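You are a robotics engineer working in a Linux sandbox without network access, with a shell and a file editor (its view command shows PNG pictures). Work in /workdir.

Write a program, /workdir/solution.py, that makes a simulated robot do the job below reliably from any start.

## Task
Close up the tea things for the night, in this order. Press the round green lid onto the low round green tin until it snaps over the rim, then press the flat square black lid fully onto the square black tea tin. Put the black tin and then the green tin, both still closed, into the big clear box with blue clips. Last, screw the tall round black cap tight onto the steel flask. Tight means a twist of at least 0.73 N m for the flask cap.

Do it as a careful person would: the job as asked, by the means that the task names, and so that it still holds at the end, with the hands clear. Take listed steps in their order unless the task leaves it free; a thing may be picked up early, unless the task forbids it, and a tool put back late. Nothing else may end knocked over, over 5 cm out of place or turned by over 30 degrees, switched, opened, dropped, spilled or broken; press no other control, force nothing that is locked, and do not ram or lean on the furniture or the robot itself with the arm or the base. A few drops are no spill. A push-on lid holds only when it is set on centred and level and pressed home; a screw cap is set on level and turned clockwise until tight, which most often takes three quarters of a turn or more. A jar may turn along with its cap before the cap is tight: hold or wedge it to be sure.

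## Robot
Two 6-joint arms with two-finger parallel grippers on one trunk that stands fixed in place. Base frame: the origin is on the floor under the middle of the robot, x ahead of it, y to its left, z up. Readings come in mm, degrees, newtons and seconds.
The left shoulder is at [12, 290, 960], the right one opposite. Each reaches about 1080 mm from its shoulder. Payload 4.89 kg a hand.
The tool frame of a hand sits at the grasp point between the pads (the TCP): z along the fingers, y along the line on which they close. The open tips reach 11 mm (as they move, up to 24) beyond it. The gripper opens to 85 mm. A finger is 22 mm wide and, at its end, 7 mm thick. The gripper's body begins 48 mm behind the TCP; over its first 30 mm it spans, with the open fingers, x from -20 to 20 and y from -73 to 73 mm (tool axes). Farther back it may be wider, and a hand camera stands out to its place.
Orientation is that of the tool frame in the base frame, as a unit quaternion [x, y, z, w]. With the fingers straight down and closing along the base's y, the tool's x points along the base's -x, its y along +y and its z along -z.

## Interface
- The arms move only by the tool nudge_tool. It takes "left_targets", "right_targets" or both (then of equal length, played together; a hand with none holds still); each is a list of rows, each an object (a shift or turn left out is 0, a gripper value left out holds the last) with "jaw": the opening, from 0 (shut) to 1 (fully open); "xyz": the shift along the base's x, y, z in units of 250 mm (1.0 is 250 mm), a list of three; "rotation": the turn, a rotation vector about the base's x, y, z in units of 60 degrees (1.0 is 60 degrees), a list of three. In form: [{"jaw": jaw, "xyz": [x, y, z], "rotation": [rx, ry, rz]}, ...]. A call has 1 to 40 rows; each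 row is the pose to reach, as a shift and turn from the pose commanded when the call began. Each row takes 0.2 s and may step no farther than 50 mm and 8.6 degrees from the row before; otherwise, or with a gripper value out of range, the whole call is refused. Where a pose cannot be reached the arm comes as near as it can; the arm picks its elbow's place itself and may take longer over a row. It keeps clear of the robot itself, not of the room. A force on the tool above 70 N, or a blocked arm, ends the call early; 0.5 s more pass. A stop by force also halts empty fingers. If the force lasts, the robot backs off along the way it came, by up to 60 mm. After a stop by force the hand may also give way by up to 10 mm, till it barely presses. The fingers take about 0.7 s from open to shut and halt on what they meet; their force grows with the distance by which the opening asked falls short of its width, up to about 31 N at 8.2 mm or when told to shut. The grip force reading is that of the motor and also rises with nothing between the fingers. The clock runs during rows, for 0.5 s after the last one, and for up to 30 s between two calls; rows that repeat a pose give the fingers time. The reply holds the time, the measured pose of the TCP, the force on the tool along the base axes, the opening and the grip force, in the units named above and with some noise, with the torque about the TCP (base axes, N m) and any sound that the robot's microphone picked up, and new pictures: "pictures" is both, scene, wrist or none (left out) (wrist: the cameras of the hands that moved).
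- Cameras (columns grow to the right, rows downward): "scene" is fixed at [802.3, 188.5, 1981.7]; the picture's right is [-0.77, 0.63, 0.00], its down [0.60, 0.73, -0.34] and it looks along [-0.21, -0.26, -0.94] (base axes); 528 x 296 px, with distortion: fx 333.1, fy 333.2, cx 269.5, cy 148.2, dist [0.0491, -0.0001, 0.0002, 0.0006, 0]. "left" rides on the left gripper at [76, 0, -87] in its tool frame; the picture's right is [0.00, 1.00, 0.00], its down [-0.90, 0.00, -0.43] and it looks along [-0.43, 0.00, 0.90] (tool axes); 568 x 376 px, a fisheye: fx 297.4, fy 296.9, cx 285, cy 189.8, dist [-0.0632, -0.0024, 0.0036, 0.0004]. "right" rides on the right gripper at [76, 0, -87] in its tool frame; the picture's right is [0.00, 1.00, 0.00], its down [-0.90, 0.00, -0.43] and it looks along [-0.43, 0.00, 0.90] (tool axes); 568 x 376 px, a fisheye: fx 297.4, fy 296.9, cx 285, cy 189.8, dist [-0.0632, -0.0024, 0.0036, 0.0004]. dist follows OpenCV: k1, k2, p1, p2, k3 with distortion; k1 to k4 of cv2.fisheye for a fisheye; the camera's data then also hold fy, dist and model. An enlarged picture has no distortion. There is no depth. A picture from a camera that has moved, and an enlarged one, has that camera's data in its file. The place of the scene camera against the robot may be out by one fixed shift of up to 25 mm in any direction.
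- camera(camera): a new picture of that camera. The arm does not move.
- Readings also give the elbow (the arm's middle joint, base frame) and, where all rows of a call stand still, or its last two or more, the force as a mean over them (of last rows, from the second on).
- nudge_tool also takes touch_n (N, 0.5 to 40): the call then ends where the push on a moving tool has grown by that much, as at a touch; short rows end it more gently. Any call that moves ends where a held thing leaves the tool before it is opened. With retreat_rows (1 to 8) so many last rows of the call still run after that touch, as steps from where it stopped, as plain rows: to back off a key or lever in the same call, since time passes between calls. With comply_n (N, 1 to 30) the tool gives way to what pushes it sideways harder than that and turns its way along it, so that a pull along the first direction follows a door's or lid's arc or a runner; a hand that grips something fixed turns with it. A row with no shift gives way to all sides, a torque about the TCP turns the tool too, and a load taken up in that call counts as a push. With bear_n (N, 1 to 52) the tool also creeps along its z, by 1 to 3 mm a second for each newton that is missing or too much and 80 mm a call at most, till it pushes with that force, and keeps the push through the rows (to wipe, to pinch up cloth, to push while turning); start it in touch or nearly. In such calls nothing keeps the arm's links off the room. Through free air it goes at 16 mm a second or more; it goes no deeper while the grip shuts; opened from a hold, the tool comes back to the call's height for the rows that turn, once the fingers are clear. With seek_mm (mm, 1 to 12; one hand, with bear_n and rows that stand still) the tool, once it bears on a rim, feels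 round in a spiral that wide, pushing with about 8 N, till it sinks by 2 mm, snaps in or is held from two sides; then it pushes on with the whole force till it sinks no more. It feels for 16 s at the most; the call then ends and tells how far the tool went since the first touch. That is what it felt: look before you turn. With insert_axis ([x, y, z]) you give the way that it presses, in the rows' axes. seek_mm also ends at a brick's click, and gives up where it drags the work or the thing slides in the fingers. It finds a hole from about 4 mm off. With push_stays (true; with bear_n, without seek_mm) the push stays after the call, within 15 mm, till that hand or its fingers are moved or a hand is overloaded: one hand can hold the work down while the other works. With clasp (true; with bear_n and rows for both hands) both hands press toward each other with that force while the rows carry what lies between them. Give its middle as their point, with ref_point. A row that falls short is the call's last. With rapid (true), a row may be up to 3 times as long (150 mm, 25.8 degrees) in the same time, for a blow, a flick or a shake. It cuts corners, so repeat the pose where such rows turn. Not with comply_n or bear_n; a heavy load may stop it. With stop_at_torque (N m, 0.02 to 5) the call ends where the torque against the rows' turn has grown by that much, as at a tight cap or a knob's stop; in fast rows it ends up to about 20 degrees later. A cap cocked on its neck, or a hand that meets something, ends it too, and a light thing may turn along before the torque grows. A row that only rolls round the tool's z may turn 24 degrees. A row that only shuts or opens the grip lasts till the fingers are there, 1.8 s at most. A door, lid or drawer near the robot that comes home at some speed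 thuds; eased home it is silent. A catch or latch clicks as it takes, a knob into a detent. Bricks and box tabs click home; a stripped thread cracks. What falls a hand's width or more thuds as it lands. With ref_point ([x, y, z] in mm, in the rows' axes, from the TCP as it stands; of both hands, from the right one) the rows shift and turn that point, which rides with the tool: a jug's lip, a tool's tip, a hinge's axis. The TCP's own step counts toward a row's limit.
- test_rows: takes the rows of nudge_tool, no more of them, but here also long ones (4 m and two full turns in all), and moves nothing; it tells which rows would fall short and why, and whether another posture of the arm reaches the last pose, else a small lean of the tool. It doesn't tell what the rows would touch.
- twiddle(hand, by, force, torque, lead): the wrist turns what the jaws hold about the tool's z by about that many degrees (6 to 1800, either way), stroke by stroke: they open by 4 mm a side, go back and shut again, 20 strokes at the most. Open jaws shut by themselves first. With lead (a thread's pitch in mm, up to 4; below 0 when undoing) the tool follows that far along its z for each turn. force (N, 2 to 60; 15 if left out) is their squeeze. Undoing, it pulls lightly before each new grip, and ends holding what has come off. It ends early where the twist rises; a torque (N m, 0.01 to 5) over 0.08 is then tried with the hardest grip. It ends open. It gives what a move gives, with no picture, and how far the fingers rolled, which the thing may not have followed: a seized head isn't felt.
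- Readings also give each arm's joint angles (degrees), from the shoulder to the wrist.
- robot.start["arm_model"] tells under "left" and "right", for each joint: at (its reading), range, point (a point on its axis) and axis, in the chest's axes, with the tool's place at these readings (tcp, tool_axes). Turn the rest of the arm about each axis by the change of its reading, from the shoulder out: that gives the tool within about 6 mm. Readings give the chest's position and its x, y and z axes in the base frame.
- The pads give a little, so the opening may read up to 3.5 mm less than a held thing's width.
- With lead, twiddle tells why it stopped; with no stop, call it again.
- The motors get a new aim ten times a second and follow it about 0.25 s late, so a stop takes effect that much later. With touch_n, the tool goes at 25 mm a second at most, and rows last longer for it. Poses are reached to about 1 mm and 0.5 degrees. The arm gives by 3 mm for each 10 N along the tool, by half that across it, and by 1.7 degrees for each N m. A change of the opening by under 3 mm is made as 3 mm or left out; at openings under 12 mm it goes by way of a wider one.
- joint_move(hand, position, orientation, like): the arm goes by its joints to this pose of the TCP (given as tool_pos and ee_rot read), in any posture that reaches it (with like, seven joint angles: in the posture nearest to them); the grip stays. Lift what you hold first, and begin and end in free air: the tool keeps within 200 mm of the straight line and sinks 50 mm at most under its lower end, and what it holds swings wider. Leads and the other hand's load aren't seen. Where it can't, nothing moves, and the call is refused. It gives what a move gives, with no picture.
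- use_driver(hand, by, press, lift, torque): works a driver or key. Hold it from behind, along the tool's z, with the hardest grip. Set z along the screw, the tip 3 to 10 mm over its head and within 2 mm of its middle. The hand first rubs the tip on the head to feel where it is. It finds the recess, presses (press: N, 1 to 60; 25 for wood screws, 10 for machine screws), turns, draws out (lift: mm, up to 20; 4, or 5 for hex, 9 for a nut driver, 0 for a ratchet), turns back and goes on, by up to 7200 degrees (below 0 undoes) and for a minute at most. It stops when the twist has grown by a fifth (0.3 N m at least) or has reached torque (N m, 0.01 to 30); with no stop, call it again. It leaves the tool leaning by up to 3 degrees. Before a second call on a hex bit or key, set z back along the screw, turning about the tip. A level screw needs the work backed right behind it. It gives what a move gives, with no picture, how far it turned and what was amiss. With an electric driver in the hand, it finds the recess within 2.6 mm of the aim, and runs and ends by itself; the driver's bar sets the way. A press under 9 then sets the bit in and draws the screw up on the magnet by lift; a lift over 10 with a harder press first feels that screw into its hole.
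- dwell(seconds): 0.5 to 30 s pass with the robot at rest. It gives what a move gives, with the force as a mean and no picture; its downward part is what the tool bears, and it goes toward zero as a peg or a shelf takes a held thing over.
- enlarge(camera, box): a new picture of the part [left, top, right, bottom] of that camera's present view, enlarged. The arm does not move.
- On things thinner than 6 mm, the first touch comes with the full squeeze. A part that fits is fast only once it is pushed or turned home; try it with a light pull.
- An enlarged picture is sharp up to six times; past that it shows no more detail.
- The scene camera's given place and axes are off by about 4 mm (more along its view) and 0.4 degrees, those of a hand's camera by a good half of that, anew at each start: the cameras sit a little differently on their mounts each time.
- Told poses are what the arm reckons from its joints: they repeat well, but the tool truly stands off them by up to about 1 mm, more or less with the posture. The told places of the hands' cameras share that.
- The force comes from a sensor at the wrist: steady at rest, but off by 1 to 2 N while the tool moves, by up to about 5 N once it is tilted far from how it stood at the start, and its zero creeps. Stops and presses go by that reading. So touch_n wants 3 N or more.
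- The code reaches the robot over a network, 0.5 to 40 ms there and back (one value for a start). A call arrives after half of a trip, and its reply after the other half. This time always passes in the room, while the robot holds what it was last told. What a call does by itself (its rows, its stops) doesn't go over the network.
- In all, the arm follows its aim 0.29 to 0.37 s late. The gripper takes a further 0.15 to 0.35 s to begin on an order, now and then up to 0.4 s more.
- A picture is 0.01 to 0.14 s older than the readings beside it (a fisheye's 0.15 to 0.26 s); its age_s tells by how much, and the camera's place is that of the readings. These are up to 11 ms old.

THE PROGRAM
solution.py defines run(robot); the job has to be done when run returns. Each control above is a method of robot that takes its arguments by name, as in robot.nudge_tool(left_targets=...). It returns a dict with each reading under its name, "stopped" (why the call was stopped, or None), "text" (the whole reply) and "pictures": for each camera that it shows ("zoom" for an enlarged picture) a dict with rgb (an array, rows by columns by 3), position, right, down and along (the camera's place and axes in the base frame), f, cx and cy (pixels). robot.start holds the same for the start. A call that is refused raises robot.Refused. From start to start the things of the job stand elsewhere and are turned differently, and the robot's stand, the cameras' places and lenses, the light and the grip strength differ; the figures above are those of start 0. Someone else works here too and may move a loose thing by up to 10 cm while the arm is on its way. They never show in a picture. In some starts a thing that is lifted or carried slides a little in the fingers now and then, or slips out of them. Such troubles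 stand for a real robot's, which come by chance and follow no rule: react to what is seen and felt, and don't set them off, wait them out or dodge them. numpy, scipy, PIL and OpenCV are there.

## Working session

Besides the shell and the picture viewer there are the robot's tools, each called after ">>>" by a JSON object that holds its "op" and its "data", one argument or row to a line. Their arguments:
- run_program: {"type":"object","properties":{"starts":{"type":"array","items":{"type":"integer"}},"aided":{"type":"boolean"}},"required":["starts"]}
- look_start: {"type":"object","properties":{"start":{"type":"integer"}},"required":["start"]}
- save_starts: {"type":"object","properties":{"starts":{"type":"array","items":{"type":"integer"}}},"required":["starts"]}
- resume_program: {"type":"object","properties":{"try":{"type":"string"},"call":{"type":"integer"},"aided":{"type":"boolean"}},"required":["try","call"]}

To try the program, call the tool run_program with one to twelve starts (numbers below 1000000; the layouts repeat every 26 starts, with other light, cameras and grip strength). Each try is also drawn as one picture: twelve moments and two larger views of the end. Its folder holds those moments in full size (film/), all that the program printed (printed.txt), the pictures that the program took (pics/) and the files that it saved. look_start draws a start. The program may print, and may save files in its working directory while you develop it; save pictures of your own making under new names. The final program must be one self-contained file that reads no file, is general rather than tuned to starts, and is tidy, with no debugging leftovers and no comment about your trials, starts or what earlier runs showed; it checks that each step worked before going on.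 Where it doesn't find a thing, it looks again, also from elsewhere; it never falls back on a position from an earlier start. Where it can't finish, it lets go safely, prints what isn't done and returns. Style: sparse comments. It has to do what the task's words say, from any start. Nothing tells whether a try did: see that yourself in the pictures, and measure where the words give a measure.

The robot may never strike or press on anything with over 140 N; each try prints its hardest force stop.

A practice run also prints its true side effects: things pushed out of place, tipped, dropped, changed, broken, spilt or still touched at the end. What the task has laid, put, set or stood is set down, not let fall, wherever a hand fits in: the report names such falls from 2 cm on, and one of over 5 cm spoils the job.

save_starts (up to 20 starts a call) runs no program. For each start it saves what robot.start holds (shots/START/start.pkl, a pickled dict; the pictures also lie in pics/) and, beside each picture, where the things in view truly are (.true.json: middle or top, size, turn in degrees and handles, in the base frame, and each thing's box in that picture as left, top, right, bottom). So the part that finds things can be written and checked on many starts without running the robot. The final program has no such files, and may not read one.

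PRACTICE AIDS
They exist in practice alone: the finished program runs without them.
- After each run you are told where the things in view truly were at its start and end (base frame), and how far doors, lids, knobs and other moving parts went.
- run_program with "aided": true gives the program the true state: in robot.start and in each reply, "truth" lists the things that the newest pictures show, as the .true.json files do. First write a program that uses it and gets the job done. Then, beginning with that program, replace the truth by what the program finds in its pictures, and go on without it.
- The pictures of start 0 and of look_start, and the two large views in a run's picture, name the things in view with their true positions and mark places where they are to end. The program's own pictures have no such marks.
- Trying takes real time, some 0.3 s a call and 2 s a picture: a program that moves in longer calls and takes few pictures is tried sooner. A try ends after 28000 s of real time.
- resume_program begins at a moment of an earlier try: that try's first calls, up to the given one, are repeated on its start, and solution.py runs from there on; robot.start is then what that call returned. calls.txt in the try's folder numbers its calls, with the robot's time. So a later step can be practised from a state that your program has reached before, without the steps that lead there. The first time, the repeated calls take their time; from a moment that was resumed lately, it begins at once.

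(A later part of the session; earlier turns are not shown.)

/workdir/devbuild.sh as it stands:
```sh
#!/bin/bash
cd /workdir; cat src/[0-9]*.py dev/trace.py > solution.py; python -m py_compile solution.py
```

```bash
cd /workdir && cat src/40_vision.py src/50_plans.py
```

```text
# ---------------------------------------------------------------- pictures

LENS = np.array([76.0, 0.0, -87.0])
LENS_AXES = np.array([[0, 1, 0], [-0.902, 0, -0.432], [-0.432, 0, 0.902]])


class View:
    """A hand camera's picture. `mount` is the camera's estimated error: a turn (degrees) and a shift."""

    def __init__(self, picture, mount, opening):
        self.camera, self.mount = picture, mount
        self.position = np.asarray(picture["position"], float)
        self.axes = np.array([picture["right"], picture["down"], picture["along"]], float)
        self.colour = cv2.GaussianBlur(picture["rgb"].astype(np.float32), (0, 0), 0.7)
        self.tone = np.log(self.colour + 14)
        slope = np.hypot(cv2.Sobel(self.tone, -1, 1, 0), cv2.Sobel(self.tone, -1, 0, 1)) / 8
        self.contrast = np.sqrt((slope ** 2).mean(2))
        self.free = np.zeros(self.contrast.shape, np.uint8)
        self.free[2:-2, 2:-2] = 1
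        rows, columns = np.indices(self.free.shape)
        self.free[np.hypot(columns - picture["cx"], rows - picture["cy"]) > 0.94 * picture["f"]] = 0
        links = [(0, s * y, z, 15) for s in (-1, 1) for y, z in ((opening / 2 + 4, -30), (38, -42), (26, -55))]
        for ball in np.concatenate([*hand_balls(opening), links]):
            if ball[2] > -75:
                centre = self.position + LENS_AXES @ (ball[:3] - LENS) @ self.axes
                radius = picture["f"] * (ball[3] + 1.5) / np.linalg.norm(centre - self.position)
                cv2.circle(self.free, np.int32(self.project(centre)).tolist(), int(radius), 0, -1)

    def project(self, points, mount=None):
        mount = self.mount if mount is None else mount
        axes = Rotation.from_rotvec(mount[:3], degrees=True).as_matrix() @ self.axes
        x, y, z = np.moveaxis((points - self.position) @ axes.T + mount[3:], -1, 0)
        c, k = self.camera, self.camera["dist"]
        r = np.hypot(x, y) + 1e-9
        t = np.minimum(np.arctan2(r, z), 1.3)
        scale = t * (1 + t * t * (k[0] + t * t * (k[1] + t * t * (k[2] + t * t * k[3])))) / r
        return np.stack([c["cx"] + c["f"] * x * scale, c["cy"] + c["fy"] * y * scale], -1)

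    @staticmethod
    def read(image, pixels):
        pixels = pixels.astype(np.float32)
        return cv2.remap(image, pixels[..., 0], pixels[..., 1], cv2.INTER_LINEAR)

    def hide(self, points):
        """Mask what lies behind these points' hull."""
        cv2.fillConvexPoly(self.free, cv2.convexHull(np.int32(self.project(points))), 0)


def colour_match(name, rgb, around):
    """How well a mean colour, and the grey level around it, fit a kind of thing (0 to 1)."""
    red, green, blue = np.moveaxis(rgb, -1, 0)
    total = red + green + blue + 12
    greenness = (green - np.maximum(red, blue)) / total
    chroma = (rgb.max(-1) - rgb.min(-1)) / total
    shade = total / (3 * around + 12)
    if name == "green":
        return np.clip((greenness - 0.025) / 0.05, 0, 1)
    plain = np.clip((0.075 - greenness) / 0.03, 0, 1) * np.clip((0.26 - chroma) / 0.08, 0, 1)
    if name == "black":
        return plain * np.clip((0.9 - shade) / 0.25, 0, 1)
    return plain * np.clip((1.35 - shade) / 0.4, 0, 1) if name == "hollow" else plain


def search(views, kind, low, high, cell=2.5, foot=BENCH, best=4):
    """The likeliest places of a kind of thing in a region, as (score, Thing): where the pictures,
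    laid into the plane of its rim, show that rim and its colour."""
    rim, colour = KINDS[kind].rim, KINDS[kind].colour
    half = int(math.hypot(rim.half_x, rim.half_y) / cell) + 8
    xs, ys = (np.arange(a - half * cell, b + half * cell, cell) for a, b in zip(low, high))
    plane = np.stack(np.broadcast_arrays(xs[:, None], ys, foot + rim.height), -1)
    grid = np.arange(-half, half + 1) * cell
    radius = np.hypot(*np.meshgrid(grid, grid))

    def blend(image, kernel):
        return cv2.filter2D(image, -1, (kernel / kernel.sum()).astype(np.float32), borderType=cv2.BORDER_CONSTANT)

    edges, seen = np.zeros(plane.shape[:2] + (2,), np.float32), np.zeros(plane.shape[:2], np.float32)
    match, weight = seen.copy(), seen.copy()
    for view in views:
        pixels = view.project(plane)
        free = cv2.erode(view.read(view.free, pixels), np.ones((3, 3))).astype(np.float32)
        if not free.any():
            continue
        pixel = np.linalg.norm(view.position - plane.mean((0, 1))) / view.camera["f"]
        tone = view.read(cv2.GaussianBlur(view.tone, (0, 0), max(0.3, 0.4 * cell / pixel)), pixels)
        gx, gy = cv2.Sobel(tone, -1, 0, 1), cv2.Sobel(tone, -1, 1, 0)
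        doubled = np.stack([(gx * gx - gy * gy).sum(2), (2 * gx * gy).sum(2)], -1)
        contrast = cv2.dilate(view.contrast, np.ones((int(cell / pixel) + 1,) * 2))
        strength = view.read(contrast ** 2 / (contrast ** 2 + 0.03 ** 2), pixels)
        edges += doubled * (free * strength / (np.linalg.norm(doubled, axis=2) + 1e-6))[..., None]
        seen += free
        inside, ring = radius < 0.8 * rim.half_y, abs(radius - rim.half_x - 14) < 6
        rgb, cover = view.read(view.colour, pixels) * free[..., None], blend(free, inside)
        around = blend(rgb.mean(2), ring) / (blend(free, ring) + 1e-3)
        match += cover * colour_match(colour, blend(rgb, inside) / (cover[..., None] + 1e-3), around)
        weight += cover
    match = np.maximum(match, 0) / np.maximum(weight, 0.3)

    period = 90 if rim.half_x == rim.half_y else 180
    yaws = [0.0] if rim.round else np.arange(-period / 2, period / 2, 3.0 if period == 180 else 6.0)
    points, normals = rim.outline(int(16 * (rim.half_x + rim.half_y) / cell))
    scores = []
    for yaw in yaws:
        at = tuple(np.round(points @ turn2(yaw).T / cell + half).astype(int).T)
        facing = 2 * (np.arctan2(normals[:, 1], normals[:, 0]) + math.radians(yaw))
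        kernels = np.zeros((3, len(grid), len(grid)), np.float32)
        for kernel, values in zip(kernels, (np.cos(facing), np.sin(facing), 1.0)):
            np.add.at(kernel, at, values / len(points))
        along, across, cover = (cv2.filter2D(image, -1, kernel, borderType=cv2.BORDER_CONSTANT)
                                for image, kernel in zip((edges[..., 0], edges[..., 1], seen), kernels))
        scores.append((along + across) / np.maximum(cover + 0.15 * (len(views) - 1), 0.7))
    scores = np.array(scores)[:, half:-half, half:-half]
    peak = scores.max(0) * match[half:-half, half:-half]
    found = []
    for _ in range(best):
        i, j = np.unravel_index(peak.argmax(), peak.shape)
        if peak[i, j] <= 0:
            break
        found.append((float(peak[i, j]), Thing(kind, xs[half + i], ys[half + j], yaws[scores[:, i, j].argmax()], foot)))
        cv2.circle(peak, (int(j), int(i)), int(35 / cell), 0, -1)
    return found


def outline_points(kind, turn, top, eye, count=120):
    """The sharpest edges of a thing whose rim has this turn (a matrix) and middle, in the thing's own
    axes: the rim, or the lower edge where a dark wall faces the eye, or the flanks for an eye below the
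    rim. Also their outward normals and their directions."""
    spec, eye = KINDS[kind], (eye - top) @ turn
    if eye[2] < 0:
        radius = spec.body.half_x
        opening = math.degrees(math.acos(radius / np.linalg.norm(eye[:2])))
        flanks = [np.r_[turn2(side * opening) @ eye[:2] / np.linalg.norm(eye[:2]), 0] for side in (-1, 1)]
        normals = np.repeat(flanks, count // 2, axis=0)
        heights = np.tile(np.linspace(50, 220, count // 2), 2) - spec.rim.height
        return radius * normals + heights[:, None] * UP, normals, np.tile(UP, (count, 1))
    points, normals = (np.c_[a, np.zeros(count)] for a in spec.rim.outline(count))
    points[((eye - points) * normals).sum(1) > 0] -= spec.skirt * UP
    return points, normals, np.cross(UP, normals)


def find_edges(view, points, normals, tangents, reach, dark):
    """For each point, the pixel of the best edge within `reach` mm across the outline, the direction
    across it, a weight that is 0 where no edge shows, and whether the point is in sight."""
    pixels = view.project(points)
    tangent = view.project(points + tangents) - pixels
    across = tangent[:, ::-1] * [1, -1] / np.linalg.norm(tangent, axis=1, keepdims=True)
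    scale = ((view.project(points + normals) - pixels) * across).sum(1)
    across *= np.sign(scale)[:, None]
    span = max(1.5, reach * np.median(np.abs(scale)))
    offsets = np.arange(-math.ceil(span) - 3, math.ceil(span) + 3.01, 0.25)
    probes = pixels[:, None] + offsets[:, None] * across[:, None]
    sideways = 0.9 * across[:, None, ::-1] * [1, -1]
    profile = sum(view.read(view.tone, probes + k * sideways) for k in (-1, 0, 1)) / 3
    slope = 4 * gaussian_filter1d(profile, 2.0, axis=1, order=1)
    power = np.sqrt((slope ** 2).mean(2))
    peaks = (power >= np.roll(power, 1, 1)) & (power > np.roll(power, -1, 1)) & (np.abs(offsets) <= span)
    if dark:
        peaks &= slope.sum(2) > 0
    merit = peaks * np.sqrt(power) * np.exp(-0.5 * (offsets / span) ** 2)
    row, at = np.arange(len(points)), np.clip(merit.argmax(1), 1, len(offsets) - 2)
    before, here, after = (power[row, at + k] for k in (-1, 0, 1))
    offset = offsets[at] + 0.125 * np.clip((before - after) / np.minimum(before - 2 * here + after, -1e-9), -1, 1)
    visible = view.read(view.free, pixels[None])[0] > 0
    weight = visible * merit.any(1) * np.clip((here - 0.012) / 0.04, 0, 1)
    return pixels + offset[:, None] * across, across, weight, visible


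def fit_outline(views, kind, place, start, spread, reaches=(5.0, 2.5, 1.2), own_mounts=False):
    """Fit parameters so that a thing's outline lies on the pictures' edges. `place` makes the turn and
    the middle of its top face of them; `spread` is how far each may plausibly be from `start`. With
    `own_mounts` the last six are the camera's mount. Gives them, and the share of the outline that fits."""
    start, spread = np.array(start, float), np.array(spread, float)
    params = start.copy()
    for reach in reaches:
        turn, top = place(params)
        found = []
        for view in views:
            if own_mounts:
                view.mount = params[-6:]
            points, normals, tangents = outline_points(kind, turn, top, view.position)
            dark = KINDS[kind].colour == "black" and view.position[2] > top[2]
            edges = find_edges(view, points @ turn.T + top, normals @ turn.T, tangents @ turn.T, reach, dark)
            found.append((view, points, *edges))

        def misses(p):
            turn, top = place(p)
            return np.concatenate([((view.project(points @ turn.T + top, p[-6:] if own_mounts else None) - edges)
                                    * across).sum(1) for view, points, edges, across, _, _ in found])

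        weight, visible = (np.concatenate([f[i] for f in found]) for i in (4, 5))
        soft = 0.6 * reach

        def residuals(p):
            miss = misses(p)
            return np.r_[0.4 * weight * miss / np.sqrt(1 + (miss / soft) ** 2) ** 0.8, (p - start) / spread]

        params = least_squares(residuals, params, x_scale=np.minimum(spread, 1.0), max_nfev=15).x
    fits = (weight > 0.2) & (np.abs(misses(params)) < 1.3)
    return params, fits.sum() / max(visible.sum(), 0.5 * len(visible))


def turn3(yaw, tilt_x=0.0, tilt_y=0.0):
    return Rotation.from_euler("ZXY", [yaw, tilt_x, tilt_y], degrees=True).as_matrix()


def refine(views, thing, reaches=(5.0, 2.5, 1.2)):
    """The exact place of a standing thing, and how well its outline fits."""
    z = thing.foot + thing.rim.height
    (x, y, yaw), quality = fit_outline(
        views, thing.kind, lambda p: (turn3(p[2]), np.r_[p[:2], z]),
        [thing.x, thing.y, thing.yaw], [20, 20, 0.01 if thing.rim.round else 20], reaches)
    return replace(thing, x=x, y=y, yaw=yaw), quality


class Floor:
    """What lies on the box's floor, told by the edges in pictures of it."""

    def __init__(self, views, box):
        self.grid = np.mgrid[-128:129:2, -78:79:2].transpose(1, 2, 0).astype(float)
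        plane = np.dstack([box.xy + self.grid @ turn2(box.yaw).T, np.full(self.grid.shape[:2], BOX_FLOOR + 6)])
        self.edges = np.zeros(self.grid.shape[:2], complex)
        for view in views:
            pixels = view.project(plane)
            tone = view.read(cv2.GaussianBlur(view.tone, (0, 0), 1.0), pixels).mean(2)
            slope = (cv2.Sobel(tone, -1, 0, 1) + 1j * cv2.Sobel(tone, -1, 1, 0)) / 8
            free = cv2.erode(view.read(view.free, pixels), np.ones((3, 3)))
            self.edges += free * slope ** 2 / (np.abs(slope) ** 2 + 0.08 ** 2) / len(views)

    def cost(self, place, tin):
        """How bad a place is. A tall tin wants bare floor out of the way; a low one may also rest on
        one layer of things that bears it on all sides."""
        offsets = self.grid - place
        inside = tin.distance(offsets[..., 0], offsets[..., 1]) < 0
        edges, offsets = self.edges[inside], offsets[inside]
        cover = np.abs(edges).mean()
        if tin.height > 2 * tin.half_x:
            return cover - 0.001 * np.linalg.norm(place)
        weakest = min(np.abs(edges[offsets @ turn2(angle)[:, 0] > 0.45 * tin.half_x]).mean()
                      for angle in range(0, 360, 45))
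        return min(cover, 0.15 + 2 * (cover - abs(edges.mean())) - weakest) + 0.0005 * np.linalg.norm(place)


# ---------------------------------------------------------------- plans

PARKED = {hand: make_pose((np.array([300, 560, 0]) * mirror(hand))[:2], 1250) for hand in HANDS}
PITCHES = (0, 12, -12, 24, -24, 36, -36)
SIDE_RUN_UP = 90.0


def closed(thing):
    return replace(thing, kind="closed " + thing.kind)


def seat(vessel, cover):
    """A vessel's cover as it sits when it is home."""
    return replace(vessel, kind=cover, foot=closed(vessel).top - KINDS[cover].body.height)


def yaws(thing):
    return np.arange(0, 360, 15.0) if thing.body.round else thing.yaw + np.arange(0, 360, 90.0)


def grips(thing, pitch):
    """The poses that hold a thing from above."""
    depth, slant = KINDS[thing.kind].depth, math.radians(pitch)
    z = thing.top - depth + 11 * (math.cos(slant) + abs(math.sin(slant)))
    ahead = (z - thing.top + min(depth, 18) / 2) * math.tan(slant)
    return np.array([make_pose(thing.xy - ahead * turn2(spin)[:, 0], z, spin, pitch) for spin in yaws(thing)])


def side_grips(flask):
    return np.array([make_pose(flask.xy - 2 * turn2(spin)[:, 0], flask.foot + 195, spin, 76)
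                     for spin in np.arange(-90, 91, 7.5)])


def stroke_limits(hand, xy):
    """The highest and the lowest spin that the wrist can comfortably take here."""
    middle = middle_spin(hand, xy)
    return middle + 158, middle - 158


class Hold:
    """A thing in a hand: its axes and the middle of its rim, in tool axes."""

    def __init__(self, name, thing, pose):
        self.name, self.origin = name, thing
        back = rotation(pose).inv()
        self.turn = back.as_matrix() @ turn3(thing.yaw)
        self.middle = back.apply(thing.rim_middle - pose[:3])

    def hull(self):
        return Thing(self.origin.kind, 0, 0, 0, -self.origin.rim.height).hull() @ self.turn.T + self.middle

    def thing(self, pose):
        """Where the thing is with the hand at this pose."""
        middle, axes = pose[:3] + rotation(pose).apply(self.middle), rotation(pose).as_matrix() @ self.turn
        yaw = math.degrees(math.atan2(axes[1, 0], axes[0, 0]))
        return self.origin.at(middle, yaw=yaw, foot=middle[2] - self.origin.rim.height)

    def placings(self, goal):
        """The poses that stand the thing level at the goal."""
        turns = [Rotation.from_matrix(turn3(yaw) @ self.turn.T) for yaw in yaws(goal)]
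        return np.array([pose_of(goal.rim_middle - turn.apply(self.middle), turn) for turn in turns])


class World:
    """Where the things are believed to be, and how the arms can get at them."""

    def __init__(self):
        self.things, self.fence, self.work_area = {}, None, None

    def mark_out(self):
        places = [thing.xy for thing in self.things.values()]
        self.work_area = ConvexHull(places, qhull_options="QJ").equations
        self.fence = ConvexHull(places + [(0, 700), (0, -700)]).equations

    def changed(self, name, thing):
        world = copy.copy(self)
        world.things = {**self.things, name: thing}
        return world

    def space(self, hand, other_pose=None, load=None, without=(), target=None, open_box=False):
        things = [OpenBox(**vars(thing)) if open_box and name == "box" else thing
                  for name, thing in self.things.items() if name not in without]
        return Space(hand, things, self.fence, PARKED[other(hand)] if other_pose is None else other_pose, load, target)

    def access(self, hand, poses, thing, without, other_pose=None, near=None):
        """The easiest of the poses at a thing, and the room that it leaves."""
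        space = self.space(hand, other_pose, without=without, target=thing, open_box=True)
        return space.easiest(poses, SIDE_RUN_UP if poses[0, 4] > 60 else self.run_up(thing) + 35, near)

    def run_up(self, thing):
        """How far a thing has to rise to be clear of what it stands in or on."""
        return 15 + max([0] + [t.top - thing.foot for t in self.things.values() if t.beside(thing.xy) < 0 and t.kind != thing.kind])

    def carry(self, name, goal, onto=None):
        """The best (room, hand, pitch) for taking a thing to a goal in one grip."""
        thing, best, best_merit = self.things[name], (-np.inf, None, 0), -np.inf
        for pitch in PITCHES:
            for hand in HANDS:
                room = self.access(hand, grips(thing, pitch), thing, [name])[0]
                if room >= LEAST_ROOM:
                    room = min(room, self.access(hand, grips(goal, pitch), goal, [name, onto])[0])
                stretch = max(np.linalg.norm(t.xy - shoulder(hand)) for t in (thing, goal))
                merit = room - 0.4 * abs(pitch) - 0.004 * stretch
                if room >= LEAST_ROOM and merit > best_merit:
                    best, best_merit = (room, hand, pitch), merit
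        return best

    def free_spots(self, name, margin):
        """Bare places on the bench among the things, the nearest first."""
        thing = self.things[name]
        grid = np.mgrid[300:1000:30, -400:600:30].reshape(2, -1).T.astype(float)
        free = (grid @ self.work_area[:, :2].T + self.work_area[:, 2]).max(1) < 30
        for neighbour in self.things.keys() - {name}:
            free &= self.things[neighbour].beside(grid) > thing.body.half_x + margin
        return [thing.at(xy, foot=BENCH) for xy in sorted(grid[free], key=lambda xy: np.linalg.norm(xy - thing.xy))]

    def relay(self, name, goal, onto=None):
        """A place to set a thing down on its way to a goal that no single grip serves."""
        best, best_merit = None, -np.inf
        detour = [(np.linalg.norm(spot.xy - self.things[name].xy) + np.linalg.norm(spot.xy - goal.xy), spot)
                  for spot in self.free_spots(name, 45)]
        for length, spot in sorted(detour, key=lambda pair: pair[0])[:80]:
            if AMPLE_ROOM - 0.05 * length < best_merit:
                break
            second, _, pitch = self.changed(name, spot).carry(name, goal, onto)
            if second >= LEAST_ROOM:
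                first, _, first_pitch = self.carry(name, spot)
                merit = (first + second) / 2 - 0.4 * (abs(pitch) + abs(first_pitch)) - 0.05 * length
                if merit > best_merit:
                    best, best_merit = spot, merit
        return best

    def flask_station(self):
        """The hand that holds the flask, its grip there, and where the flask stands to be capped."""
        flask, best, best_merit = self.things["flask"], None, -np.inf
        for holder in HANDS:
            turner = other(holder)
            at_home = self.access(holder, side_grips(flask), flask, ["flask"])[0]
            for spot in [flask] + self.free_spots("flask", 50) if at_home >= LEAST_ROOM else []:
                cost = 0.04 * np.linalg.norm(spot.xy - flask.xy)
                if at_home - cost < best_merit:
                    break
                spins = np.linspace(*stroke_limits(turner, spot.xy), 12)
                turning = np.array([make_pose(spot.xy, spot.foot + z, spin) for z in (290, 350) for spin in spins])
                if not arm_links(turner, turning)[0].all():
                    continue
                room, grip = self.access(holder, side_grips(spot), spot, ["flask"])
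                room = min(room, at_home, self.space(turner, grip, without=["flask"]).gaps(turning).min())
                if "cap" in self.things:
                    cap = self.things["cap"]
                    room = min(room, self.changed("flask", spot).access(turner, grips(cap, 0), cap, ["cap"], grip)[0])
                if room >= LEAST_ROOM and room - cost > best_merit:
                    best, best_merit = (holder, grip, spot), room - cost
        if best is None:
            raise Trouble("there is no place where both hands get at the flask")
        return best

    def viewpoint(self, space, name, near, scale=1.0, loaded=False):
        """A pose near `near` from which the hand's camera has a clear view of a thing's rim.
        A loaded hand sees only what lies right under the camera."""
        thing = self.things[name]
        turns = np.array([[0, 0, 0, near[3] + spin, pitch, 0] for spin in range(-180, 180, 15)
                          for pitch in (*PITCHES, 48, -48)], float)
        ways = rotation(turns)
        others = [t for n, t in self.things.items() if n != name and t.top > thing.top]
        best, best_cost = None, np.inf
        for farther in (1.0, 1.25, 1.6):
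            depth = scale * farther * max(187 if loaded else 165, 1.35 * thing.rim.half_x)
            sight = np.array([-(0.1 if loaded else 0.3) * depth, 0, depth])
            poses = turns + np.c_[thing.rim_middle - ways.apply(LENS + sight), np.zeros((len(turns), 3))]
            poses = np.array([unwound(space.hand, pose) for pose in poses])
            rays = -ways.apply(sight)
            slant = np.degrees(np.arccos(rays[:, 2] / np.linalg.norm(sight)))
            gaps = space.gaps(poses, bench=True)
            cost = np.maximum(slant - 20, 0) + 2 * np.maximum(AMPLE_ROOM + 5 - gaps, 0) + 40 * (farther - 1)
            cost += 0.05 * np.array([leg_length(pose, near) for pose in poses])
            for neighbour in others:
                line = thing.rim_middle + rays[:, None] * np.array([0.1, 0.3, 0.5, 0.7])[:, None]
                cost += np.maximum(35 - neighbour.distance(line).min(1), 0)
            cost[gaps < 10] = np.inf
            if cost.min() < best_cost:
                best, best_cost = poses[cost.argmin()], cost.min()
        if best is None:
            raise Trouble(f"there is no place from which to look at the {name}")
        return best

    def box_spot(self, name, floor):
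        """Where a tin goes in the box, in the box's axes."""
        body, box = KINDS[name].body, self.things["box"]
        grid = np.mgrid[-120:121:4, -60:61:3].reshape(2, -1).T.astype(float)
        fits = BOX_INSIDE.distance(*np.moveaxis(grid[:, None] + body.outline(24)[0], -1, 0)).max(1) < -2
        for neighbour in self.things.keys() - {name, "box"}:
            fits &= self.things[neighbour].beside(box.xy + grid @ turn2(box.yaw).T) > body.half_x + 13
        places = sorted(grid[fits], key=lambda place: floor.cost(place, body))
        for least in (9, LEAST_ROOM):
            for place in places[:500]:
                goal = self.in_box(name, place)
                if any(self.access(hand, grips(goal, 0), goal, [name])[0] >= least for hand in HANDS):
                    return place
        raise Trouble(f"there is no room in the box for the {name}")

    def in_box(self, name, offset):
        box = self.things["box"]
        return Thing("closed " + name, *(box.xy + turn2(box.yaw) @ offset), box.yaw, BOX_FLOOR)
```

```bash
cd /workdir && cat src/60_sight.py src/70_job.py
```

```text
# ---------------------------------------------------------------- looking

SEARCH_LOW, SEARCH_HIGH = (250, -480), (1120, 650)
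OVERVIEWS = [[(430, 230, 1300, 0, 0), (680, 210, 1300, 0, 15), (790, 120, 1340, -165, -35)],
             [(560, 400, 1330, -40, 10), (560, 20, 1330, 0, 20), (720, 300, 1350, -150, -30)]]


class Rig:
    """The two arms and their cameras among the things."""

    def __init__(self, robot):
        self.body, self.world = Body(robot), World()
        self.things = self.world.things
        self.holds, self.mounts, self.floor = {}, {}, None

    def space(self, hand, **options):
        load = self.holds[hand].hull() if hand in self.holds else None
        return self.world.space(hand, self.body.pose(other(hand)), load, **options)

    def access(self, hand, poses, thing, without, near=None):
        room, pose = self.world.access(hand, poses, thing, without, self.body.pose(other(hand)), near)
        if room < LEAST_ROOM - 2:
            raise Trouble(f"the {hand} hand has no room at the {thing.kind}")
        return pose

    def go(self, hand, pose):
        hold = self.holds.get(hand)
        way = self.space(hand).route(self.body.aim[hand], pose, keep_low=hold is not None)
        if way is None:
            raise Trouble(f"the {hand} arm has no clear way")
        self.body.follow(hand, way[1:], 42 if hold is None else 14 if hold.name == "flask" else 26)

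    def park(self, hand):
        if leg_length(self.body.aim[hand], PARKED[hand]) > 20:
            self.go(hand, PARKED[hand])

    def look(self, hand, name=None):
        """A picture, with what is held and what may stand in front of the named thing masked out."""
        picture = self.body.call("camera", camera=hand)["pictures"][hand]
        view = View(picture, self.mounts.get(hand, np.zeros(6)), self.body.width(hand))
        if hand in self.holds:
            pose = self.body.pose(hand)
            self.check_hold(self.holds[hand], pose, view)
            view.hide(pose[:3] + rotation(pose).apply(self.holds[hand].hull()))
        if name is not None:
            level = self.things[name].rim_middle[2]
            for neighbour in self.things.keys() - {name, "box"}:
                if self.things[neighbour].top > level + 10:
                    view.hide(self.things[neighbour].hull(above=level))
        return view

    @staticmethod
    def check_hold(hold, pose, view):
        """Measure how a held thing has slid and tipped between the pads."""
        axes = rotation(pose).as_matrix()

        def in_tool(p):
            return turn3(0, 0, p[2]) @ hold.turn, hold.middle + [p[0], 0, p[1]]

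        def place(p):
            turn, middle = in_tool(p)
            return axes @ turn, pose[:3] + axes @ middle

        fits = [fit_outline([view], hold.origin.kind, place, start, [3, 5, 2.5], reaches)
                for start, reaches in (([0, 0, 0], (2.5, 1.5, 1.0)), ([0, 0, 0], (9, 5, 2.5, 1.0)),
                                       ([0, 8, 0], (5, 2.5, 1.0)))]
        params, quality = max(fits, key=lambda fit: fit[1] - 0.004 * np.abs(fit[0]).sum())
        if quality > 0.5:
            hold.turn, hold.middle = in_tool(params)

    def survey(self, names):
        """Look over the bench with both hands and find the named things."""
        views = []
        for overview in OVERVIEWS:
            for hand in reversed(HANDS):
                self.park(other(hand))
                side = mirror(hand)[1]
                for x, y, z, spin, pitch in overview:
                    self.go(hand, make_pose((x, side * y), z, side * spin, pitch))
                    views.append(self.look(hand))
            found = self.identify(views, names)
            missing = [name for name in names if name not in found]
            if not missing:
                break
        for name in names:
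            self.things.pop(name, None)
        self.things.update({name: thing for name, thing in found.items() if thing is not None})
        if missing:
            raise Trouble(f"the {missing[0]} is nowhere to be seen")

    def identify(self, views, names):
        """The things by name. A cover that sits on its vessel is None."""
        def candidates(kind):
            return search(views, kind, SEARCH_LOW, SEARCH_HIGH, cell=3.0)

        def apart(thing, others):
            return all(t.beside(thing.xy) > 20 for t in others if t is not None)

        known = [thing for name, thing in self.things.items() if name not in names]
        kinds = {name: "closed " + name if name in COVERS and COVERS[name] not in names else name for name in names}
        found = {}
        scored = [(score, name, thing) for name in names for score, thing in candidates(kinds[name])]
        for score, name, thing in sorted(scored, key=lambda entry: -entry[0]):
            least = 0.2 if name in COVERS else 0.3
            if score > least and name not in found and apart(thing, [*known, *found.values()]):
                found[name] = thing
        for vessel, cover in COVERS.items():
            if cover in names and not (vessel in found and cover in found):
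                others = known + [thing for name, thing in found.items() if name not in (vessel, cover)]
                for score, thing in candidates("closed " + vessel):
                    if score > 0.4 and apart(thing, others):
                        found[vessel], found[cover] = thing, None
                        break
        return found

    def recognise(self, view, name):
        """The thing as one picture shows it near its old place, or None."""
        thing, best, best_merit = self.things[name], None, 0.0
        neighbours = [t for n, t in self.things.items() if n != name and t.beside(thing.xy) > 10]
        for score, guess in search([view], thing.kind, thing.xy - 140, thing.xy + 140, 2.0, thing.foot, 3):
            if score > 0.25 and all(t.beside(guess.xy) > 10 for t in neighbours):
                guess, quality = refine([view], guess)
                if quality > 0.6 and score * quality > best_merit:
                    best, best_merit = guess, score * quality
        return best

    def locate(self, hand, name, near=None):
        """Find a thing's exact place from close by; if it is gone, look from farther off."""
        if hand not in self.mounts:
            self.calibrate(hand)
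        thing, wide = self.things[name], False
        if near is None:
            near = make_pose(thing.xy, thing.top + 80, middle_spin(hand, thing.xy))
        for _ in range(5):
            aside = near + [*(self.things[name].xy - thing.xy), 0, 0, 0, 0]
            self.go(hand, self.world.viewpoint(self.space(hand), name, aside, 2.0 if wide else 1.0, hand in self.holds))
            view = self.look(hand, name)
            seen = self.recognise(view, name)
            if seen is None and wide:
                break
            if seen is not None:
                shift, self.things[name] = np.linalg.norm(seen.xy - self.things[name].xy), seen
                if shift < 25 and not wide:
                    return view
            wide = seen is None
        raise Trouble(f"the {name} is not where it was seen")

    def calibrate(self, hand):
        """Find how the camera sits on its mount, from views of one low thing from several sides."""
        low = [name for name in self.things if self.things[name].top < BENCH + 60 and self.things[name].foot == BENCH]
        name = min(low or ["flask"], key=lambda n: abs(np.linalg.norm(self.things[n].xy - shoulder(hand)) - 550))
        self.mounts[hand] = np.zeros(6)
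        try:
            views = [self.locate(hand, name)]
            thing, first = self.things[name], self.body.aim[hand]
            for spin, scale, aside in ((95, 1.0, True), (0, 1.6, False), (-95, 1.0, False)):
                self.go(hand, self.world.viewpoint(self.space(hand), name, first + [0, 0, 0, spin, 0, 0], scale, aside))
                views.append(self.look(hand, name))
            height = thing.rim_middle[2]
            params, quality = fit_outline(
                views, thing.kind, lambda p: (turn3(p[2]), np.r_[p[:2], height]),
                [thing.x, thing.y, thing.yaw, *np.zeros(6)], [20, 20, 0.01 if thing.rim.round else 20, *[0.3] * 3, *[2.5] * 3],
                (8, 5, 2.5, 1.2, 0.8), own_mounts=True)
            if quality < 0.75:
                raise Trouble(f"the views of the {name} do not agree")
        except Trouble:
            del self.mounts[hand]
            raise
        self.mounts[hand], self.things[name] = params[3:], thing.at(params, yaw=params[2])

    def study_box(self, hand):
        """Measure the box and see what lies in it."""
        box = self.things["box"]
        spin = box.yaw + (90 if hand == "right" else -90)
        views = [self.locate(hand, "box", make_pose(box.xy, box.top + 120, spin - turn)) for turn in (0, spin)]
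        self.things["box"] = refine(views, self.things["box"])[0]
        self.floor = Floor(views, self.things["box"])


# ---------------------------------------------------------------- the job

TIGHT, TIGHT_ENOUGH = 1.0, 0.85
SHUT_TIP = 24.0


class Job(Rig):

    def __init__(self, robot):
        super().__init__(robot)
        self.loose = set(KINDS) - {kind for kind in KINDS if kind.startswith("closed")}
        self.flask_home, self.cap_tight = None, False

    # -- gripping and letting go

    def back_off(self, hand, distance):
        self.body.follow(hand, [backed(self.body.aim[hand], distance)], 18)

    def let_go(self, hand):
        self.holds.pop(hand, None)
        self.body.jaws(hand, OPEN)
        self.body.aim[hand] = self.body.pose(hand)

    def grasp(self, hand, name, grip, run_up, force):
        """From `run_up` away, move in on a thing and grip it; tells whether it is between the pads."""
        body, thing, start = self.body, self.things[name], backed(grip, run_up)
        self.go(hand, start)
        body.settle(hand, start)
        body.feel(hand, (grip - start)[:3], force)
        short = np.linalg.norm(body.pose(hand)[:3] - grip[:3])
        if short < 2.5 and abs(body.jaws(hand, 0) - 2 * thing.body.half_y) < 3:
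            return True
        self.let_go(hand)
        self.back_off(hand, run_up - short)
        return False

    def lift(self, hand, name, height):
        """Raise a gripped thing; tells whether it came along."""
        thing = self.things[name]
        self.holds[hand] = Hold(name, thing, self.body.pose(hand))
        try:
            self.body.follow(hand, [raised(self.body.aim[hand], height)], 10)
        except Trouble:
            self.let_go(hand)
            self.back_off(hand, SIDE_RUN_UP if name == "flask" else 25)
            return False
        del self.things[name]
        return True

    def grip_from_above(self, hand, name, pitch, near=None):
        under = [n for n, t in self.things.items() if n != "box" and t.beside(self.things[name].xy) < 0]
        for _ in range(3):
            grip = self.access(hand, grips(self.things[name], pitch), self.things[name], under, near)
            self.locate(hand, name, raised(grip, 70))
            thing = self.things[name]
            grip = self.access(hand, grips(thing, pitch), thing, under, self.body.aim[hand])
            if self.grasp(hand, name, grip, KINDS[thing.kind].depth + 12, 4):
                return
        raise Trouble(f"the {name} can't be gripped")

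    def take(self, hand, name, pitch, near=None):
        for _ in range(4):
            self.grip_from_above(hand, name, pitch, near)
            if self.lift(hand, name, self.world.run_up(self.things[name]) + 15):
                return
        raise Trouble(f"the {name} keeps slipping out of the fingers")

    def lower(self, hand, goal, force, onto=None, near=None):
        """Bring the held thing down on its goal; gives how far above the goal it stopped."""
        body, hold, run_up = self.body, self.holds[hand], self.world.run_up(goal)
        pose = self.access(hand, hold.placings(goal), goal, [onto], body.aim[hand] if near is None else near)
        self.go(hand, raised(pose, run_up))
        self.look(hand)
        pose = self.access(hand, hold.placings(goal), goal, [onto], pose)
        self.go(hand, raised(pose, run_up))
        body.settle(hand, raised(pose, run_up))
        if not (body.feel(hand, (14 - run_up) * UP, 4, 5) or body.feel(hand, -24 * UP, force, 1.5)):
            return -np.inf
        return body.pose(hand)[2] - pose[2]

    def leave(self, hand, foot=None):
        """Let go of the held thing where it stands, and draw back clear of it."""
        hold = self.holds[hand]
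        thing = hold.thing(self.body.pose(hand))
        self.things[hold.name] = thing = thing if foot is None else replace(thing, foot=foot)
        self.let_go(hand)
        rise = KINDS[thing.kind].depth + max(self.world.run_up(thing) - thing.body.height, 0) + 20
        self.back_off(hand, SIDE_RUN_UP if hold.name == "flask" else rise)

    def set_down(self, hand, spot):
        if not -8 < self.lower(hand, spot, 4) < 20:
            self.back_off(hand, 25)
            raise Trouble(f"the {spot.kind} does not come to stand on the bench")
        self.leave(hand, BENCH)

    def fetch(self, name, goal, onto=None):
        """Take a thing with the hand that can bring it to the goal, by way of a relay if need be."""
        _, hand, pitch = self.world.carry(name, goal, onto)
        if hand is None:
            spot = self.world.relay(name, goal, onto)
            if spot is None:
                raise Trouble(f"the {name} can't be brought to its place")
            self.set_down(self.fetch(name, spot), spot)
            return self.fetch(name, goal, onto)
        self.park(other(hand))
        self.take(hand, name, pitch)
        return hand

    def set_on(self, hand, vessel, force, above, near=None):
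        """Bring the held cover down onto its vessel until it is at most `above` its seat."""
        for _ in range(3):
            goal = seat(self.things[vessel], COVERS[vessel])
            pose = self.access(hand, self.holds[hand].placings(goal), goal, [vessel], near)
            self.locate(hand, vessel, raised(pose, 90))
            goal = seat(self.things[vessel], COVERS[vessel])
            if -6 < self.lower(hand, goal, force, vessel, near) < above:
                return
            self.back_off(hand, 35)
        raise Trouble(f"the {COVERS[vessel]} does not go onto the {vessel}")

    # -- the tins

    def close_tin(self, tin):
        lid, snaps = COVERS[tin], self.body.snaps
        if lid in self.things:
            hand = self.fetch(lid, seat(self.things[tin], lid), tin)
            self.set_on(hand, tin, 11, 4, self.body.aim[hand])
            self.leave(hand)
            self.things[tin] = closed(self.things[tin])
            del self.things[lid]
        else:
            hand = self.world.carry(tin, self.things[tin])[1] or "left"
            self.park(other(hand))
        self.locate(hand, tin, raised(self.body.aim[hand], 40))
        proud = self.press(hand, tin)
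        if abs(proud) > 2.5:
            thing = self.things[tin]
            self.things[tin] = replace(thing, kind=tin)
            self.things[lid] = replace(thing, kind=lid, foot=seat(self.things[tin], lid).foot + max(proud, 0))
            raise Trouble(f"the {lid} is not home")
        self.loose.discard(lid)

    def press(self, hand, tin):
        """Press the middle of a lid with the shut fingers; gives how proud the lid then stands."""
        body, thing = self.body, self.things[tin]
        for pitch in PITCHES:
            room, grip = self.world.access(hand, grips(thing, pitch), thing, [tin], near=body.aim[hand])
            if room >= LEAST_ROOM:
                break
        tip = rotation(grip).apply([-10 * np.sign(pitch), 0, SHUT_TIP])
        pose = np.r_[np.r_[thing.xy, thing.top] - tip, grip[3:]]
        self.go(hand, raised(pose, 20))
        body.jaws(hand, 0)
        body.feel(hand, -26 * UP, 4, 2.5)
        if body.pose(hand)[2] - pose[2] < 6:
            body.feel(hand, -16 * UP, 25, 1.5)
        proud = body.pose(hand)[2] - pose[2]
        self.back_off(hand, 20)
        body.jaws(hand, OPEN)
        return proud

    def stow_tin(self, tin):
        if self.floor is None:
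            hand = min(HANDS, key=lambda h: np.linalg.norm(self.things["box"].xy - shoulder(h)))
            self.park(other(hand))
            self.study_box(hand)
        place = self.world.box_spot(tin, self.floor)
        hand = self.fetch(tin, self.world.in_box(tin, place))
        box, goal = self.things["box"], self.world.in_box(tin, place)
        pose = self.access(hand, self.holds[hand].placings(goal), goal, [], self.body.aim[hand])
        self.locate(hand, "box", raised(pose, self.world.run_up(goal) + 20))
        if np.linalg.norm(self.things["box"].xy - box.xy) < 12:
            self.things["box"] = box
        goal = self.world.in_box(tin, place)
        above = self.lower(hand, goal, 4)
        if not -8 < above < 20:
            self.back_off(hand, self.world.run_up(goal) - max(above, -10))
            self.floor = None
            raise Trouble(f"the {tin} does not come to stand in the box")
        self.leave(hand)
        self.loose.discard(tin)

    # -- the flask

    def hold_flask(self, hand):
        for _ in range(3):
            flask = self.things["flask"]
            grip = self.access(hand, side_grips(flask), flask, ["flask"])
            self.locate(hand, "flask", raised(grip, 150))
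            flask = self.things["flask"]
            grip = self.access(hand, side_grips(flask), flask, ["flask"])
            self.go(hand, backed(grip, SIDE_RUN_UP))
            seen, quality = refine([self.look(hand)], flask, (4, 2, 1.2))
            across = turn2(grip[3])[:, 1] @ (seen.xy - flask.xy)
            if quality > 0.4 and abs(across) < 3 and self.grasp(hand, "flask", grip, SIDE_RUN_UP, 3):
                return
        raise Trouble("the flask can't be gripped")

    def move_flask(self, hand, grip):
        """Carry the gripped flask until the hand stands at this grip, and hold it there."""
        body = self.body
        if not self.lift(hand, "flask", 30):
            raise Trouble("the flask slipped out of the fingers")
        self.go(hand, np.r_[grip[:2], body.aim[hand][2], grip[3:]])
        if not body.feel(hand, -45 * UP, 5, 2.5):
            raise Trouble("the flask does not come to stand on the bench")
        self.things["flask"] = replace(self.holds[hand].thing(body.pose(hand)), foot=BENCH)
        self.renew_grip(hand)

    def renew_grip(self, hand):
        """Let the flask settle upright, and grip it again at the usual height."""
        self.let_go(hand)
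        self.body.follow(hand, [np.r_[self.body.aim[hand][:2], BENCH + 195, self.body.aim[hand][3:]]], 10)
        if abs(self.body.jaws(hand, 0) - 2 * self.things["flask"].body.half_y) > 3:
            raise Trouble("the flask is not between the pads")

    def cap_flask(self):
        if self.flask_home is None:
            self.flask_home = self.things["flask"]
        holder, grip, spot = self.world.flask_station()
        turner = other(holder)
        self.park(turner)
        self.hold_flask(holder)
        if self.things["flask"].kind == "flask" and np.linalg.norm(spot.xy - self.flask_home.xy) < 1:
            self.flask_home = self.things["flask"]
        if np.linalg.norm(spot.xy - self.things["flask"].xy) > 15:
            self.move_flask(holder, grip)
        if not self.cap_tight:
            wound = make_pose(spot.xy, 0, stroke_limits(turner, spot.xy)[0])
            if "cap" in self.things:
                self.take(turner, "cap", 0, wound)
                self.set_on(turner, "flask", 4, 8, wound)
            else:
                self.grip_from_above(turner, "flask", 0, wound)
            self.tighten(turner)
            self.cap_tight = True
            self.back_off(turner, 45)
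            self.park(turner)
            self.renew_grip(holder)
        home = replace(self.flask_home, kind="closed flask")
        if np.linalg.norm(home.xy - self.things["flask"].xy) > 15:
            self.move_flask(holder, self.access(holder, side_grips(home), home, ["flask"]))
        self.let_go(holder)
        self.back_off(holder, SIDE_RUN_UP)

    def tighten(self, hand):
        """Turn the gripped cap clockwise, stroke by stroke, until it is tight."""
        body = self.body
        axis = self.holds[hand].thing(body.pose(hand)).xy if hand in self.holds else body.pose(hand)[:2]
        high, low = stroke_limits(hand, axis)
        idle = body.readings[f"{hand}_moment"][2]
        self.things["flask"] = replace(self.things["flask"], kind="closed flask")
        self.loose.discard("cap")

        def turn(angles, **options):
            at = body.aim[hand]
            poses = [np.r_[axis + turn2(-a) @ (at[:2] - axis), at[2], at[3] - a, at[4:]] for a in angles]
            return body.play(hand, poses, **options)[f"{hand}_moment"][2] - idle

        def regrip():
            self.let_go(hand)
            pose = make_pose(axis, grips(self.things["flask"], 0)[0, 2], high)
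            body.follow(hand, [pose])
            body.settle(hand, pose)
            if abs(body.jaws(hand, 0) - 2 * KINDS["cap"].body.half_y) > 3:
                raise Trouble("the cap is not between the pads")

        for _ in range(16):
            if body.aim[hand][3] - low < 25:
                regrip()
            twist = turn(np.arange(5, min(body.aim[hand][3] - low, 100), 5), bear_n=5, stop_at_torque=0.25)
            if twist > 0.3:
                break
        else:
            raise Trouble("the cap does not get tight")
        most = twist
        for _ in range(40):
            if most >= TIGHT:
                break
            if body.aim[hand][3] - low < 3:
                regrip()
            most = max(most, turn([1.2, 2.5, 2.5, 2.5]))
        self.let_go(hand)
        if most < TIGHT_ENOUGH:
            raise Trouble(f"the cap is only as tight as {most:.2f} N m")

    # -- the whole

    def make_safe(self):
        """Set down what is held, open the hands and bring them clear."""
        for hand in HANDS:
            hold = self.holds.get(hand)
            if hold is not None and self.body.width(hand) > 60:
                if hold.name == "flask":
                    self.body.feel(hand, -60 * UP, 5)
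                    self.leave(hand, BENCH)
                else:
                    self.set_down(hand, replace(hold.origin, foot=BENCH))
            elif self.body.width(hand) < OPEN - 2:
                self.let_go(hand)
                self.back_off(hand, SIDE_RUN_UP if self.body.aim[hand][4] > 60 else 50)
        for hand in sorted(HANDS, key=lambda h: -self.body.aim[h][2]):
            self.park(hand)

    def perform(self, step):
        """Do a step; after trouble, take stock and try again."""
        for attempt in range(5):
            try:
                if attempt or self.world.fence is None:
                    self.make_safe()
                    self.survey(sorted(self.loose))
                    if self.world.fence is None:
                        self.world.mark_out()
                step()
                return True
            except Trouble as trouble:
                print(f"Trouble: {trouble}.")
        return False


def run(robot):
    job = Job(robot)
    steps = [("closing the green tin", lambda: job.close_tin("green tin")),
             ("closing the black tin", lambda: job.close_tin("black tin")),
             ("putting the black tin into the box", lambda: job.stow_tin("black tin")),
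             ("putting the green tin into the box", lambda: job.stow_tin("green tin")),
             ("screwing the cap onto the flask", job.cap_flask)]
    while steps and job.perform(steps[0][1]):
        del steps[0]
    try:
        job.make_safe()
    except Trouble as trouble:
        print(f"The hands may not be clear: {trouble}.")
    print("Not done: " + ", ".join(text for text, _ in steps) + "." if steps else "Done.")
```

View /workdir/start0/pics/000_scene.png

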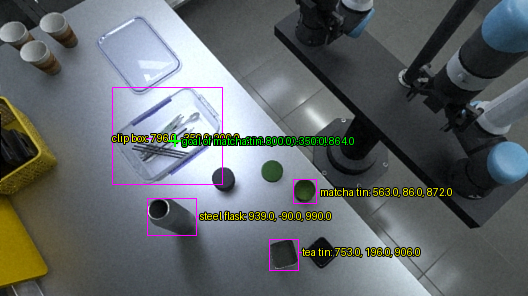

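```bash
cd /workdir && ./devbuild.sh && ls runs | tail -3
```

```text
013_start44
013_start45
014_start13
```

>>> {"op": "run_program", "data": {
  "starts": [0],
  "aided": true
}}

```text
start 0: the program ran to its end; ended at 526 s after 240 calls; force stops 0; side effects: none; picture: runs/015_start0/film.png
truly, at the start (base frame, mm): matcha tin middle [563.0, 86.0, 872.0], turned -176.0 degrees; tea tin middle [753.0, 196.0, 906.0], turned 65.0 degrees; clip box middle [796.0, -350.0, 900.0], turned -90.0 degrees; steel flask middle [939.0, -90.0, 990.0], turned 61.0 degrees
truly, at the end (base frame, mm): matcha tin middle [564.0, 87.0, 872.0], turned -176.0 degrees; tea tin middle [753.0, 196.0, 906.0], turned 65.0 degrees; clip box middle [796.0, -350.0, 900.0], turned -90.0 degrees; steel flask middle [939.0, -90.0, 990.0], turned 61.0 degrees
truly, parts that move: left box clip turns from 0 (shut) to 198 (open) degrees: 196.7 at the start, 196.7 to 196.7 on the way, 196.7 at the end; middle bench drawer slides from 0 (shut) to 340 (open) mm: 0 at the start, 0 to 0 on the way, 0 at the end
[170s #94] Trouble: the black lid does not go onto the black tin.
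[286s #147] Trouble: the green tin is not where it was seen.
[345s #170] Trouble: the green tin is not where it was seen.
[403s #193] Trouble: the green tin is not where it was seen.
[462s #216] Trouble: the green tin is not where it was seen.
[522s #239] Trouble: the green tin is not where it was seen.
[526s #240] Not done: putting the black tin into the box, putting the green tin into the box, screwing the cap onto the flask.
[526s #240] cpu 32s pictures 66
```

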